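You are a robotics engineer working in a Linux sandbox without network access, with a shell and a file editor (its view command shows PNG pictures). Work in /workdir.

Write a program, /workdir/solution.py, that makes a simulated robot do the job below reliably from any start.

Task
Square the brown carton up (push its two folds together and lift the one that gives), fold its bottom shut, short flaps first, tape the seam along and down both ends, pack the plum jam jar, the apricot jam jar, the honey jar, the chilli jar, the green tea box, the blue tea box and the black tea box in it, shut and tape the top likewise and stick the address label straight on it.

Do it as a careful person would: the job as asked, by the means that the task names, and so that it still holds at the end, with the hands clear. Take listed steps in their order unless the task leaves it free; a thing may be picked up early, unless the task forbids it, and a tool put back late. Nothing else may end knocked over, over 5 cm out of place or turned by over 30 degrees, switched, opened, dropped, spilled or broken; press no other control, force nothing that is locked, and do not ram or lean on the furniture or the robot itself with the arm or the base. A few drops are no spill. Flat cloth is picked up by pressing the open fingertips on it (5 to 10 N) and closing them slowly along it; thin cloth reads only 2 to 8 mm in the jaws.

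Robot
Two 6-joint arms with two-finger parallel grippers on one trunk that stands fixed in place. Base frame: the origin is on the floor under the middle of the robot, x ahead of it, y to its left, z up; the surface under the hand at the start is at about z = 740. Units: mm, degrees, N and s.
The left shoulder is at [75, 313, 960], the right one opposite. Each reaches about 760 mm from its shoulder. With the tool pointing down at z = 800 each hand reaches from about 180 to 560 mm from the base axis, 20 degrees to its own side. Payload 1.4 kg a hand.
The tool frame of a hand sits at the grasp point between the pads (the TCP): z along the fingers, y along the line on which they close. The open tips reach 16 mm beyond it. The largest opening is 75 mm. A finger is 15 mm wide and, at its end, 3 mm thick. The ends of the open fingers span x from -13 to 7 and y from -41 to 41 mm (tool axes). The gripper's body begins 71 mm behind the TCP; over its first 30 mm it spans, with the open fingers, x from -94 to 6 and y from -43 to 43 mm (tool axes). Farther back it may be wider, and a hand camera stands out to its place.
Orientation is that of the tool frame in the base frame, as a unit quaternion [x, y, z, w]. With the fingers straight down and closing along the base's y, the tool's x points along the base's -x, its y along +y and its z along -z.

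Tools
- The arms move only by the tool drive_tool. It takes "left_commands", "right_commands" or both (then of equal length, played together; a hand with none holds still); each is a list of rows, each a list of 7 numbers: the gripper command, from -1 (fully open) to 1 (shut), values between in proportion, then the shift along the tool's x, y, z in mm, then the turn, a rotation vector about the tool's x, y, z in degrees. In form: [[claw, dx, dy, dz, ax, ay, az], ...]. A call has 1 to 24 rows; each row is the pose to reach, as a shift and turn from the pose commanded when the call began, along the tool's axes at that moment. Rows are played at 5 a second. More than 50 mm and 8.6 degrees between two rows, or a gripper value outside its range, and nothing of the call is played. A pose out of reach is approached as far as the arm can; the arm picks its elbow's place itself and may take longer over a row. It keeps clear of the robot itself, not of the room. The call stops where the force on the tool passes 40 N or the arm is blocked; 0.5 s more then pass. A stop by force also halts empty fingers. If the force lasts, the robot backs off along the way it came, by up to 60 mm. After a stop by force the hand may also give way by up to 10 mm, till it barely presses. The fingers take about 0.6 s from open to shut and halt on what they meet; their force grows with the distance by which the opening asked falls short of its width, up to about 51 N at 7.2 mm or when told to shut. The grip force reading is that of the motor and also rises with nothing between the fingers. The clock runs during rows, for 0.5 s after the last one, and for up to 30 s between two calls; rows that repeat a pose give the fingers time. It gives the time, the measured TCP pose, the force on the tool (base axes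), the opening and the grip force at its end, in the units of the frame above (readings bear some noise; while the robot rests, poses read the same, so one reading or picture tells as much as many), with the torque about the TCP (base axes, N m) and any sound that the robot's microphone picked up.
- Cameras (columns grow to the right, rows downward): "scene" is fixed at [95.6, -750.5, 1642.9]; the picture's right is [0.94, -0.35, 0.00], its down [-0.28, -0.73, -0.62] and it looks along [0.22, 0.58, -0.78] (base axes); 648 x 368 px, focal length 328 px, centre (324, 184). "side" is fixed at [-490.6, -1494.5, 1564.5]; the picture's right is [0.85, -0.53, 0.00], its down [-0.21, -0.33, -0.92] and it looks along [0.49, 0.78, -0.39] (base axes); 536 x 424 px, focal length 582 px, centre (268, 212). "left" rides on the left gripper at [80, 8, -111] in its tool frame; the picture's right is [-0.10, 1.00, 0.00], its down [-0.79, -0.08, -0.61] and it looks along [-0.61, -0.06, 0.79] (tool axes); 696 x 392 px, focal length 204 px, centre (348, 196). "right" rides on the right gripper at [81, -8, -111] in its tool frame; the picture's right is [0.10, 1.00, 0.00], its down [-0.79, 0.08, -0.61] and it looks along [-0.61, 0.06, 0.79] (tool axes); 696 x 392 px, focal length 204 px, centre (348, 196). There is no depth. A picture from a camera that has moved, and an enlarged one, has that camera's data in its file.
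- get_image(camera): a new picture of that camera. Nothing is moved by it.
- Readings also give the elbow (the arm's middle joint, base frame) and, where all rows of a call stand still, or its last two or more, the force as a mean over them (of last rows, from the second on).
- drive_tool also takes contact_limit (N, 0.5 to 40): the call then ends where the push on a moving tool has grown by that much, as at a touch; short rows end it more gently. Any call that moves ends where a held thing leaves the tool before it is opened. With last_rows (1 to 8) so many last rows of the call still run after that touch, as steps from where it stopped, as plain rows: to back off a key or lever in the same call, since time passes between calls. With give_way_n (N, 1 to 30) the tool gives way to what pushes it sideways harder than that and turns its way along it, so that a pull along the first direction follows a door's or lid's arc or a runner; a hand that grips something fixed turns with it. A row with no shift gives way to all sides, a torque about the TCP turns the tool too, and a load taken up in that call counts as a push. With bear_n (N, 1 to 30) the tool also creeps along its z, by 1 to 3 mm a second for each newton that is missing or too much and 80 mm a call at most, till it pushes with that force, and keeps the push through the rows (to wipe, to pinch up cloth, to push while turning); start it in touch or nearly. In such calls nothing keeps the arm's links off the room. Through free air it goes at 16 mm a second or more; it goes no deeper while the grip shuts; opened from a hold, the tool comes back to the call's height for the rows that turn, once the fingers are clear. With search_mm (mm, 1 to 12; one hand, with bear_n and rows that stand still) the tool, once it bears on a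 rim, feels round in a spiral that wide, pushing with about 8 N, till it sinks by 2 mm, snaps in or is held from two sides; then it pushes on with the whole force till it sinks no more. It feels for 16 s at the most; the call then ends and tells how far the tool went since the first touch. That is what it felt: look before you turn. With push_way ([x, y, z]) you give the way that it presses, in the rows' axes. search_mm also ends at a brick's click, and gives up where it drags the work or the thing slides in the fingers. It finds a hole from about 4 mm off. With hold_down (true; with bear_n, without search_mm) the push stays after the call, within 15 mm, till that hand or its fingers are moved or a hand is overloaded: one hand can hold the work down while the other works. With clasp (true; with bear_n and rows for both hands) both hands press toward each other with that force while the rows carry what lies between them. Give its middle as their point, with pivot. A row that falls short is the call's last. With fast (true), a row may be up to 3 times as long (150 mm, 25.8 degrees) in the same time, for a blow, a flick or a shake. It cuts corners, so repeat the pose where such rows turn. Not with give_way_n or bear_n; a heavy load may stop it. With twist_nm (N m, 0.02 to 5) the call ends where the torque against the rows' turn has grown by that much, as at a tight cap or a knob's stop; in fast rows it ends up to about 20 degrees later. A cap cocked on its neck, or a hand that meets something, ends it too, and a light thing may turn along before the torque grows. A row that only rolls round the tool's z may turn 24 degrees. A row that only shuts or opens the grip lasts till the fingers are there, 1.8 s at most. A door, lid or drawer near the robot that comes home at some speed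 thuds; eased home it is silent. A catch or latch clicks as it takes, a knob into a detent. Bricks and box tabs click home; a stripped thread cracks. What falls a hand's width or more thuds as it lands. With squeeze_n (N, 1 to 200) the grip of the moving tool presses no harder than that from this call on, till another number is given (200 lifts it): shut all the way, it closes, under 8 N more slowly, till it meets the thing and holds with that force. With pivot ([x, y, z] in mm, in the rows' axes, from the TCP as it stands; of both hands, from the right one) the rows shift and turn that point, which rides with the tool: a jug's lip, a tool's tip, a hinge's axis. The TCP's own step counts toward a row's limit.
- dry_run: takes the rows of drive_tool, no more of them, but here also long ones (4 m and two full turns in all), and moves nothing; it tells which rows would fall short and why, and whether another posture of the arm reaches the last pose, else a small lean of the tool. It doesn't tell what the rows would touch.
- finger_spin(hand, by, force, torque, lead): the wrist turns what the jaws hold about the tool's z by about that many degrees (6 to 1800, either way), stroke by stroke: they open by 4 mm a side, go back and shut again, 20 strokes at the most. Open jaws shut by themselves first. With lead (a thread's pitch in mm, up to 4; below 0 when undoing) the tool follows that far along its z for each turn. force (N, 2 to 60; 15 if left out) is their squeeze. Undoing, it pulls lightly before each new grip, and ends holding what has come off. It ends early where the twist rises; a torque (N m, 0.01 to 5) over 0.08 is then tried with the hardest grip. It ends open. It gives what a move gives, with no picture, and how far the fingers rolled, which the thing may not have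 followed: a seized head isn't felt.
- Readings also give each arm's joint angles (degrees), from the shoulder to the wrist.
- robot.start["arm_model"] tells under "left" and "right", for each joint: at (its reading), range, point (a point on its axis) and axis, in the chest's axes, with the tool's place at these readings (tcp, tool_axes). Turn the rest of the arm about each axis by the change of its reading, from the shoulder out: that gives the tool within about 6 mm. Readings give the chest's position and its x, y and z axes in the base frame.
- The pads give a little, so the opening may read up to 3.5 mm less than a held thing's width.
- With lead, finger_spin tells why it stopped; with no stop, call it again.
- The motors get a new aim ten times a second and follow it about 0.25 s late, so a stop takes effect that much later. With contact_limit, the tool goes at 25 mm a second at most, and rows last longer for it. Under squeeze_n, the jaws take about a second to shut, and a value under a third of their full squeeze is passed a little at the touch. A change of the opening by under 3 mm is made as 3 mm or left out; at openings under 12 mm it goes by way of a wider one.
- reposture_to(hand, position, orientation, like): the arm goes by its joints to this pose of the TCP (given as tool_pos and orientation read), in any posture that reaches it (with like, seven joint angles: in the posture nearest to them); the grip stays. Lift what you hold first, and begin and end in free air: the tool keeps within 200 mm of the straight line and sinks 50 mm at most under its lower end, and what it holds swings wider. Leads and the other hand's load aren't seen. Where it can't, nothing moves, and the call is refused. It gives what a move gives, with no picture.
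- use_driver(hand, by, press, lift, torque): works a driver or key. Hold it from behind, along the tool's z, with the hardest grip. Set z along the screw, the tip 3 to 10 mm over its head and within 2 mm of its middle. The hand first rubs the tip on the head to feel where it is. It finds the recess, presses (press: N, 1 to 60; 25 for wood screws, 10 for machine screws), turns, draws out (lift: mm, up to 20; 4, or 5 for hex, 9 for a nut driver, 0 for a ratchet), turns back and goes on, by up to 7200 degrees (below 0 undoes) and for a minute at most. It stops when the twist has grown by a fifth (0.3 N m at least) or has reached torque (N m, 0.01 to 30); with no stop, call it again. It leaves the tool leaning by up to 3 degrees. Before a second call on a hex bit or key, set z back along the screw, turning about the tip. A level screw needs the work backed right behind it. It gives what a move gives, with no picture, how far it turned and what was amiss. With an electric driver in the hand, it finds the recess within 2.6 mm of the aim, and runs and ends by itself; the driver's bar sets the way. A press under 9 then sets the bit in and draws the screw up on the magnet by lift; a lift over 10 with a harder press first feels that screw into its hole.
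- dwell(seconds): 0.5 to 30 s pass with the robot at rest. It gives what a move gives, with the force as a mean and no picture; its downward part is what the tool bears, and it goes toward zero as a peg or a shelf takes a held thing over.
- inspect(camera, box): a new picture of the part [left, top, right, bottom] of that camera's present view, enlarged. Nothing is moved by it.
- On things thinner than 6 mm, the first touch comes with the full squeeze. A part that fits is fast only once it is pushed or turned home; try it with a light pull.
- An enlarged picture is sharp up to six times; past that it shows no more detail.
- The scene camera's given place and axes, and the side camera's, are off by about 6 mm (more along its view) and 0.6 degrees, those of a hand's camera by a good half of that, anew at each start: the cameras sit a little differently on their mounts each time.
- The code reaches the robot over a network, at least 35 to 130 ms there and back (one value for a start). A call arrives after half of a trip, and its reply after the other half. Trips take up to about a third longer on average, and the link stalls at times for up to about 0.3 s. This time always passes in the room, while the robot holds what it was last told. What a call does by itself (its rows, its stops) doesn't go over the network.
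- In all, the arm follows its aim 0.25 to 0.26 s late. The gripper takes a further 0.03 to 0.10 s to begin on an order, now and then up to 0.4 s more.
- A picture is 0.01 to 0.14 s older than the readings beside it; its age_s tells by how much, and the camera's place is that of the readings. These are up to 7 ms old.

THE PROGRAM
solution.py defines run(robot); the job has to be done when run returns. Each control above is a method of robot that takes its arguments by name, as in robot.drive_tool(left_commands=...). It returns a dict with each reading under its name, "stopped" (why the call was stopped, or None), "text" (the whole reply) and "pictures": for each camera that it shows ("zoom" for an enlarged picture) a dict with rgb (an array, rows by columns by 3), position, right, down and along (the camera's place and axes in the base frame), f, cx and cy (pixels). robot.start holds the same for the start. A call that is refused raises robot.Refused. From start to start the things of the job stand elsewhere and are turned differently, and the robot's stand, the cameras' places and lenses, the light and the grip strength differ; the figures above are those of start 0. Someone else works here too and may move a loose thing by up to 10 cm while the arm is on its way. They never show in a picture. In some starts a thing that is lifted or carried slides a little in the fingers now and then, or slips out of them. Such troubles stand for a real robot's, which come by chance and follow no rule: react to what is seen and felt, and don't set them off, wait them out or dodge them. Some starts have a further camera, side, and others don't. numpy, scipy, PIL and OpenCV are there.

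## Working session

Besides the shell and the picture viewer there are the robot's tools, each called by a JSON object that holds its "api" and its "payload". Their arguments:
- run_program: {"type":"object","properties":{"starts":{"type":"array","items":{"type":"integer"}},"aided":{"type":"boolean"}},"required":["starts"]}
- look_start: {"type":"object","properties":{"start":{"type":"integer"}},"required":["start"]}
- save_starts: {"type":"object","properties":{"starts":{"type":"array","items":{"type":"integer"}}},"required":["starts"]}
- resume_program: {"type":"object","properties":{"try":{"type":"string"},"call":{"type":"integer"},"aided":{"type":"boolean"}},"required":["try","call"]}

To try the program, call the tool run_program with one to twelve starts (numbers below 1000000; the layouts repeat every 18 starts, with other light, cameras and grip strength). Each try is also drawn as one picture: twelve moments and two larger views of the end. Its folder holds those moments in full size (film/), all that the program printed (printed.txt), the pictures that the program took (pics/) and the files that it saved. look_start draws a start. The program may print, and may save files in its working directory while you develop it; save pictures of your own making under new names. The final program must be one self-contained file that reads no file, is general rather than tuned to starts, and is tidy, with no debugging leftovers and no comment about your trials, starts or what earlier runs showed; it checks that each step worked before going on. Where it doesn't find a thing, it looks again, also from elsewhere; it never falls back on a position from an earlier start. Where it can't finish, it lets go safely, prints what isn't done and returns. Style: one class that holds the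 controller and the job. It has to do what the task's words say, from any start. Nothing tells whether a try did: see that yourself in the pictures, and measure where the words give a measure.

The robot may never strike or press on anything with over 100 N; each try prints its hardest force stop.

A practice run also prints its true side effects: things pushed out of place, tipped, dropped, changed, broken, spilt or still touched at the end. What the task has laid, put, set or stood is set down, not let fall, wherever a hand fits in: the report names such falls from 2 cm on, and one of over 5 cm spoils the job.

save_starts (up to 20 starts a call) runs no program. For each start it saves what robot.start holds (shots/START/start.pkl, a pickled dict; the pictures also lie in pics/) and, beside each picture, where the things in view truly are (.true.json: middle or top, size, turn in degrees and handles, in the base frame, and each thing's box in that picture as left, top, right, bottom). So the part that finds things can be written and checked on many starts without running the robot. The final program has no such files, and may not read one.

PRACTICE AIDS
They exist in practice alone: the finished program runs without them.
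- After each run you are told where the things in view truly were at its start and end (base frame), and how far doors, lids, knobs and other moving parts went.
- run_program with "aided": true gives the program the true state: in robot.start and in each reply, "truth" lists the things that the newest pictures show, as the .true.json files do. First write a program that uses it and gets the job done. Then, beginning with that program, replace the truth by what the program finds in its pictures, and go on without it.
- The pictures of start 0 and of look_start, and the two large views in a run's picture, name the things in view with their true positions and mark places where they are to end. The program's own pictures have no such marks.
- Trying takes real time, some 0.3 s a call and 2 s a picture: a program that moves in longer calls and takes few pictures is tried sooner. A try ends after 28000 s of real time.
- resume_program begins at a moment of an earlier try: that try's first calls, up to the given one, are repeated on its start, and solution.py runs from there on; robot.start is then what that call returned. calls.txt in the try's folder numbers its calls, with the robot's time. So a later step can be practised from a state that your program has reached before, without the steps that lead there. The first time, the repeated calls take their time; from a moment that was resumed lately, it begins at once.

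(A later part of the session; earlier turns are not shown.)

```bash
cd /workdir; ls; wc -l src/*
```

```text
pics
runs
shots
solution.py
src
start0
tools
view
  204 src/a_geometry.py
  168 src/b_image.py
  101 src/b_shapes.py
  140 src/b_work.py
  294 src/c_motion.py
   74 src/d_views.py
   39 src/dev.py
  155 src/e_sight.py
  195 src/f_goods.py
  197 src/g_carton.py
   92 src/h_tape.py
   45 src/i_label.py
   60 src/j_job.py
    7 src/mk.sh
 1771 total
```

```bash
cd /workdir; cat src/a_geometry.py src/b_shapes.py src/b_work.py
```

```text
"""Make up a carton, pack seven goods in it, tape it shut and label it.

Units are mm, degrees, N and s. Poses are planned in a frame that the hand
cameras measure; the arms' readings are calibrated against it at the start.
"""
from collections import namedtuple
from itertools import product
from types import SimpleNamespace

import cv2
import numpy as np
from scipy.optimize import least_squares
from scipy.spatial.transform import Rotation

# ---------------------------------------------------------------- geometry

X, Y, Z = np.eye(3)
TABLE = 740.0
OPEN, SHUT = 75.0, 0.0

# A place of the tool: position, axes, opening (None keeps it) and the force that it is to exert.
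Pose = namedtuple("Pose", "p R grip force", defaults=(None, np.zeros(3)))
# A block: middle, axes and half sizes.
Block = namedtuple("Block", "p R half")


def vec(*values):
    return np.array(values, float)


def sin(angle):
    return np.sin(np.radians(angle))


def cos(angle):
    return np.cos(np.radians(angle))


def length(v):
    return np.linalg.norm(v, axis=-1)


def unit(v):
    return v / np.maximum(length(v), 1e-9)[..., None]


def heading(v):
    return np.degrees(np.arctan2(v[..., 1], v[..., 0]))


def level(angle):
    """The level direction with that heading."""
    return np.stack([cos(angle), sin(angle), np.zeros_like(angle, float)], -1)


def wrap(angle, period=360):
    return (angle + period / 2) % period - period / 2


def rot(axis, angle):
    return Rotation.from_rotvec(unit(axis) * np.radians(angle)[..., None]).as_matrix()


def rotvec(R):
    return Rotation.from_matrix(R).as_rotvec(degrees=True)


def frame(z, x):
    """Axes with the given z, and x as near as can be to the given one."""
    z = unit(z)
    x = unit(x - z * np.sum(z * x, -1, keepdims=True))
    return np.stack([x, np.cross(z, x), np.broadcast_to(z, x.shape)], -1)


def leaning(toward, angle, x=None):
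    """A tool that points down, its wrist leant toward a level direction."""
    return frame(-Z * cos(angle) - toward * sin(angle), toward if x is None else x)


def between(a, b, t):
    turn = Rotation.from_rotvec(rotvec(a.R.T @ b.R) * t, degrees=True).as_matrix()
    return Pose(a.p + (b.p - a.p) * t, a.R @ turn, b.grip, a.force + (b.force - a.force) * t)


def moved(pose, shift, **changes):
    return pose._replace(**{"p": pose.p + shift, "force": np.zeros(3), **changes})


def backed(pose, distance, **changes):
    """The pose drawn back along its fingers."""
    return moved(pose, -pose.R[:, 2] * distance, **changes)


def touching(point, R, grip=SHUT, force=0.0, normal=Z, span=0.0):
    """The pose in which the fingertips bear on the plane through a point and push into it."""
    corners = vec(*product((-6, 7), (-3 - span / 2, 3 + span / 2), (0,))) @ R.T
    return Pose(point - 16 * R[:, 2] - normal * (corners @ normal).min(), R, grip, -normal * force)


CUBE = vec(*product((-1, 1), repeat=3))


def corners(block, grow=0.0):
    return block.p + (CUBE * (block.half + grow)) @ block.R.T


def cylinder(radius, low, high, sides=16):
    ring = level(np.arange(sides) * 360 / sides) * radius
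    return np.vstack([ring + Z * low, ring + Z * high])


def gap(balls, block):
    """Distance of balls (x, y, z, radius) from a block, negative inside."""
    out = abs((balls[..., :3] - block.p) @ block.R) - block.half
    return length(np.maximum(out, 0)) + np.minimum(out.max(-1), 0) - balls[..., 3]


# ---------------------------------------------------------------- the arms

LOW = vec(-148, -88, 22, -88, 2, -118)
HIGH = vec(173, 118, 162, 88, 178, 118)
WRIST_TO_TCP = vec(43.9, 0, 166.3)
STIFFNESS = vec(80, 80, 80, 11, 10.5, 10)       # N m per radian
FRICTION = vec(.34, .88, .82, .75, .8, .7)      # by this a joint trails its command
PLAY = vec(-.13, 0, 0, -.06, -.15, -.22)        # by this a link trails its motor
SAG = vec(0, .45, .6, .5, -.5, 0)               # of the links, per unit of gravity load
DROOP = vec(0, 0, -.3, -.2, .5, 0)              # of the motors, likewise
PLATFORM = Block(vec(0, 0, 420), np.eye(3), vec(150, 420, 420))
MAST = Block(vec(-60, 0, 1200), np.eye(3), vec(60, 60, 600))


def shoulder(side):
    """side is 1 for the right arm and -1 for the left."""
    return vec(60, -300 * side, 960)


def forward(side, q):
    """Tool position, tool axes and the chain (shoulder, elbow, bend, wrist, wrist centre)."""
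    upper, fore, pitch = np.moveaxis(np.cumsum(q[..., 1:4], -1), -1, 0)
    out = level(side * q[..., 0])

    def along(angle):
        return out * sin(angle)[..., None] + Z * cos(angle)[..., None]

    top = shoulder(side) + 20 * out
    elbow = top + 264 * along(upper)
    bend = elbow + 60 * along(fore - 90) + 40 * along(fore)
    wrist = bend + 205 * along(fore)
    centre = wrist + 73.9 * along(pitch)
    angles = np.stack([side * q[..., 0], pitch, side * (q[..., 4] - 90)], -1)
    R = Rotation.from_euler("ZYX", angles, degrees=True).as_matrix() @ rot(Z, side * q[..., 5])
    return centre + R @ WRIST_TO_TCP, R, (top, elbow, bend, wrist, centre)


def inverse(side, p, R):
    centre = p - R @ WRIST_TO_TCP - shoulder(side)
    swing = heading(centre)
    L = rot(Z, -swing) @ R
    pitch = np.degrees(np.arctan2(L[..., 0, 2], L[..., 2, 2])) % 360
    out = length(centre[..., :2]) - 20 - 73.9 * sin(pitch)
    up = centre[..., 2] - 73.9 * cos(pitch)
    fore = np.hypot(60, 245)
    knee = np.degrees(np.arccos(np.clip((out ** 2 + up ** 2 - 264 ** 2 - fore ** 2) / (528 * fore), -1, 1)))
    q2 = np.degrees(np.arctan2(out, up) - np.arctan2(fore * sin(knee), 264 + fore * cos(knee)))
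    q3 = knee + np.degrees(np.arctan2(60, 245))
    q5 = 90 - side * np.degrees(np.arcsin(np.clip(L[..., 1, 2], -1, 1)))
    q6 = side * np.degrees(np.arctan2(L[..., 1, 0], L[..., 1, 1]))
    return np.stack([side * swing, q2, q3, pitch - q2 - q3, q5, q6], -1)


def slack(q):
    """Degrees left to the nearest joint limit."""
    return np.minimum(q - LOW, HIGH - q).min(-1)


def gravity(q):
    """The arm's own weight on each joint, in the units of SAG and DROOP."""
    upper, fore, pitch = np.moveaxis(np.cumsum(q[..., 1:4], -1), -1, 0)
    hand = 1.2 * sin(pitch) * (74 + 60 * sin(q[..., 4]))
    elbow = 1.8 * (245 * sin(fore) - 60 * cos(fore)) + hand
    none = np.zeros_like(hand)
    return np.stack([none, (792 * sin(upper) + elbow) / 1000, elbow / 1000, hand / 200,
                     cos(pitch) * cos(q[..., 4]), none], -1)


def yielding(side, q, force, point):
    """By how much each soft joint gives when the tool exerts a force at a point of its own."""
    p, R, _ = forward(side, q + np.vstack([np.zeros(6), np.eye(6) * .01]))
    work = (p + R @ point) @ force / 1000
    return np.degrees((work[1:] - work[0]) / np.radians(.01) / STIFFNESS)


def hand_balls(side, width):
    """The hand in its tool frame, as convex groups of balls: two fingers, body, motor, camera."""
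    finger = vec(*[(x, r, z, r) for z, r, xs in ((13, 2.5, (-4, 5)), (0, 4, (-12, -4, 3)),
                                                 (-20, 7, (-26, -13, 0)), (-40, 10, (-48, -25, -3)),
                                                 (-58, 13, (-80, -55, -30, -6))) for x in xs])
    finger[:, 1] += width / 2
    body = vec(*[(x, y, -82, 14) for x in (-80, -56, -32, -8) for y in (-29, 0, 29)])
    motor = vec(*[(-44, 0, z, 29) for z in (-114, -140, -166)])
    camera = vec((10, 0, -125, 8), (35, 0, -125, 8), (58, -5 * side, -125, 8), (81, -8 * side, -120, 16))
    return [finger, finger * (1, -1, 1, 1), body, motor, camera]


# ---------------------------------------------------------------- the things
# A place on the table is (x, y, yaw). The carton's own x runs across it, away from the robot,
# and its own y along it, to the left.

def place(parts, x):
    """Convex parts given in a thing's own frame, set on the table."""
    R = rot(Z, x[2])
    return [part @ R.T + (x[0], x[1], TABLE) for part in parts]


def block_at(x, middle, half):
    return Block(place([vec(*middle)], x)[0], rot(Z, x[2]), vec(*half))


def shifted(x, ahead, left=0.0, turn=0.0):
    """A place moved along its own axes."""
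    return vec(*place([vec(ahead, left, 0)], x)[0][:2], x[2] + turn)


def flat_carton(x):
    """The upper faces of the flat carton."""
    def face(reach, *stations):
        return vec(*[(side * reach, y, z) for side in (-1, 1) for y, z in stations])

    return place([face(136.5, (-201.5, 13.5), (31.5, 13.5)), face(132.6, (38.5, 13.4), (201.5, 6.7)),
                  face(50.5, (-205, 13.5), (35, 13.5)), face(47, (35, 13.5), (205, 6.6)),
                  face(130, (20, 13.5), (50, 13))], x)


# The opened carton's stances: its axes, the angle of the flaps at its own lower end, its middle's height.
Stance = namedtuple("Stance", "R lower height")
LYING = Stance(rot(Y, -90), 0, 88.5)
BOTTOM_UP = Stance(np.eye(3), 0, 136.5)
ON_END = Stance(rot(X, -90), 90, 123.5)
UPRIGHT = Stance(np.eye(3), 90, 52.3)
HALF_LONG, HALF_WIDE, HALF_HIGH = 121.7, 86.8, 50.5


def panels(x, stance):
    """Walls and flaps as blocks. x: place, shear, and the upper flaps' angles (left, right, near, far)."""
    across, blocks = level(x[3]), []
    walls = ((HALF_LONG * Y, across, HALF_WIDE, 47), (-HALF_LONG * Y, across, HALF_WIDE, 47),
             (-HALF_WIDE * across, Y, HALF_LONG, HALF_HIGH), (HALF_WIDE * across, Y, HALF_LONG, HALF_HIGH))
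    for (middle, along, half, high), upper in zip(walls, x[4:]):
        out = unit(middle - along * (middle @ along))
        blocks.append((middle, (along, out, Z), (half + 1.7, 1.75, high)))
        for end, angle in ((Z, upper), (-Z, stance.lower)):
            way, normal = end * cos(angle) - out * sin(angle), end * sin(angle) + out * cos(angle)
            blocks.append((middle + end * high + way * 43, (along, normal, way), (half - 5.2, 1.75, 43)))
    R = rot(Z, x[2]) @ stance.R
    centre = vec(x[0], x[1], TABLE + stance.height * (cos(x[3]) if stance is LYING else 1))
    return [Block(centre + R @ p, R @ np.stack(axes, 1), vec(*half)) for p, axes, half in blocks]


# The tape gun's frame lies in the middle of its handle, with x toward the roller.
GUN_HEIGHT, GUN_WEIGHT, GUN_CENTRE, ROLLER = 29.0, .45 * 9.81, vec(105, 15, 0), vec(231, -34, 0)
GUN_RED = [vec(*product((-65, 65), (-10, 10), (-11, 11))), cylinder(38, 24, 25) + (126, 28, 0)]
GUN_BALLS = vec(*[(x, 0, 0, 15) for x in (-55, -25, 5, 35, 65)], (185, -15, 0, 27), (222, -22, 0, 27),
                *[(126 + 30 * cos(a), 28 + 30 * sin(a), 0, 26) for a in range(0, 360, 60)])


def gun_shape(x):
    return place([part + Z * GUN_HEIGHT for part in GUN_RED], x)


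def gun_blocks(x):
    return [block_at(x, (0, 0, 29), (65, 11, 13)), block_at(x, (126, 28, 29), (50, 50, 25)),
            block_at(x, (205, -20, 29), (38, 26, 27))]


# The label's free end points along its own -x.
LABEL, FEEDER_HEIGHT = vec(*product((-57, 57), (-38, 38), (0,))), 75.0


def label_shape(x):
    return place([LABEL + Z * FEEDER_HEIGHT], x)


# How many goods there are of each look, and their sizes as they stand and as they may lie.
GOODS = {"gold": 4, "green": 1, "blue": 1, "black": 1}
JAR = (vec(46, 46, 62), vec(62, 46, 46))
TEA = (vec(52, 40, 68), vec(68, 52, 40), vec(68, 40, 52))


def standing(good):
    return good.size[2] > good.size[0]


def good_block(good):
    return block_at(good.x, Z * good.size[2] / 2, good.size / 2 * ((.92, .92, 1) if good.look == "gold" else 1))


def good_shape(good):
    """The shape function of a tea box, or of a jar's lid."""
    if good.look != "gold":
        part = (CUBE + Z) * good.size / 2
    else:
        part = cylinder(22, 53, 62) if standing(good) else cylinder(22, 22, 31) @ rot(Y, 90).T + Z * 23
    return lambda x: place([part + Z * good.floor], x)


# ---------------------------------------------------------------- hand poses, in the frame of the thing worked on

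DOWN = frame(-Z, -X)


def placed(pose, x, height=0.0):
    R = rot(Z, x[2])
    return Pose(R @ pose.p + (x[0], x[1], TABLE + height), R @ pose.R, pose.grip, R @ pose.force)


def tip(x, y, z, R, grip=SHUT, force=np.zeros(3)):
    """The pose with the fingertips at a point, none of their corners lower."""
    return touching(vec(x, y, z), R, grip)._replace(force=force)


def brace(y, z, push=0, lean=20, x=-25):
    """The left fingers at the flat carton's left fold."""
    return tip(x, y, z, rot(X, -lean) @ DOWN, force=-push * Y)


def lifter(y, z, force=np.zeros(3), lean=12, x=-35):
    """The right fingers at its right fold."""
    return tip(x, y, z, rot(X, lean) @ rot(Y, -25) @ DOWN, force=force)


def lifting(angle, push):
    y, z = -35 - 170 * cos(angle), 170 * sin(angle) + 1
    return lifter(y, z, push * unit(vec(0, 205 - y, 4 - z)), 12 if angle < 30 else 20)


def overbending(angle):
    return lifter(-155 - 160 * cos(angle), 160 * sin(angle), lean=20, x=-20)


def clasping(side, half, pitch, push=0, lean=42):
    """Shut fingers on a wall at y = half or -half, pointing ahead and down by the pitch."""
    inward = side * Y
    R = frame(inward * sin(lean) + vec(cos(pitch), 0, -sin(pitch)) * cos(lean), vec(-sin(pitch), 0, -cos(pitch)))
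    return Pose(-inward * half - 16 * R[:, 2], R, SHUT, inward * push)


# From here on heights count from the hinges of the long flaps.

def on_short_flap(out, angle, R, push, off, span, reach=60, x=0):
    way, normal = Z * cos(angle) - out * sin(angle), out * cos(angle) + Z * sin(angle)
    point = out * HALF_LONG + (x, 0, -3.5) + way * reach + normal * (1.75 + off)
    return touching(point, R, span, push, normal, span)


def left_flap(angle, push=0, off=0):
    return on_short_flap(Y, angle, leaning(Y, 40), push, off, 70)


def right_flap(angle, push=0, off=0):
    """On the empty carton, with two fingertips far apart so that it keeps square."""
    return on_short_flap(-Y, angle, leaning(-Y, np.interp(angle, (30, 100), (28, 12)), Y), push, off, 70)


def right_top_flap(angle, push=0, off=0):
    return on_short_flap(-Y, angle, leaning(-X, 28), push, off, 0, 62, 16)


def keeping(angle, push=0, off=0):
    """The left hand keeps its short flap down and leaves room for the right hand."""
    return on_short_flap(Y, angle, leaning(Y, 58), push, off, 50, 56)


def wedge(angle, push=0, lift=0, grip=OPEN):
    """The open right hand holds both short flaps, one with each finger."""
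    reach, bias = np.interp(angle, (65, 93), (70, 78)), np.interp(angle, (65, 93), (40, 45))
    return tip(16, reach * sin(angle) + bias - HALF_LONG, reach * cos(angle) - 1.7 + lift,
               leaning(-X, 20), grip, -push * Z)


NEAR, FAR = -1, 1


def pinching(flap, angle, grip=SHUT, push=0, back=0):
    """The left hand has the left end of a long flap between its fingers."""
    T = rot(Y, -flap * angle)
    pose = Pose(flap * HALF_WIDE * X + T @ vec(0, 103, 64), T @ leaning(Y, 73), grip)
    return backed(pose, back, force=-push * Z)


def holding(angle, push=0, lift=0):
    """The right hand keeps the near long flap down."""
    return tip(60 * sin(angle) - HALF_WIDE, -50, 1.7 + 60 * cos(angle) + lift, leaning(-X, 20), OPEN,
               push * (X * cos(angle) - Z * sin(angle)))


def sweeping(flap, angle, push=0, lift=0, off=0):
    """One left finger turns a long flap; once both are shut, each finger holds one of them."""
    lean = np.interp(angle, (54, 75), (48, 36)) if flap == NEAR else 44
    x = flap * (HALF_WIDE - 62 * sin(angle) + (1.7 + off) * cos(angle) - 22.5)
    return tip(x, 90 if flap == NEAR else 60, 1.7 * sin(angle) + 62 * cos(angle) + lift, leaning(Y, lean), 45,
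               -push * (Z * sin(angle) + flap * X * cos(angle)))


def anchoring(lift, push=0):
    """The left hand pins the carton down beside the seam."""
    return tip(68, 20, 1.7 + lift, leaning(level(30), 45, Y), force=-push * Z)


def dragging(grip, back=0):
    """The left hand has the upper edge of the upright far flap."""
    return backed(Pose(vec(HALF_WIDE, 30, 72), leaning(Y, 25), grip), back)


# The hand on the gun's handle, in the gun's frame: to move it about, and to tape with it.
MOVING_GRIP = Pose(vec(44, 0, -7), leaning(-X, 20))
TAPING_GRIP = Pose(vec(46, 0, -7), leaning(-X, 8, X))


def rolling(grip, y, z, rise, force=np.zeros(3)):
    """The hand when the roller's axis is at (y, z) over the seam and the handle rises toward +y."""
    R = frame(-X, -Y * cos(rise) - Z * sin(rise))
    return Pose(vec(0, y, z) + R @ (grip.p - ROLLER), R @ grip.R, SHUT, force)


def on_label(x, z, pitch, grip=SHUT):
    """Fingertips that point along x and down by the pitch, one above the other."""
    R = frame(vec(cos(pitch), 0, -sin(pitch)), Y)
    return Pose(vec(x, 0, z) - 16 * R[:, 2], R, grip)


def dabbing(x, z, push=0):
    return tip(x, 0, z, leaning(X, 30), 44, -push * Z)


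def on_good(height, tilt, depth):
    """Fingers that reach a depth below the top of a standing thing, the wrist leant along its x."""
    R = leaning(X, tilt)
    return Pose(Z * (height - depth + 7 * cos(tilt)) - 9 * R[:, 2], R)


# Where the goods go in the carton, in the order of packing: x, y and the heading of the hand's x.
SLOTS = {"jar": ((48, -58, 0), (-48, -58, 180), (0, 91, 90), (48, 54, 0)),
         "tea": ((46, -2, 0), (-46, -2, 180), (-46, 52, 180))}
```

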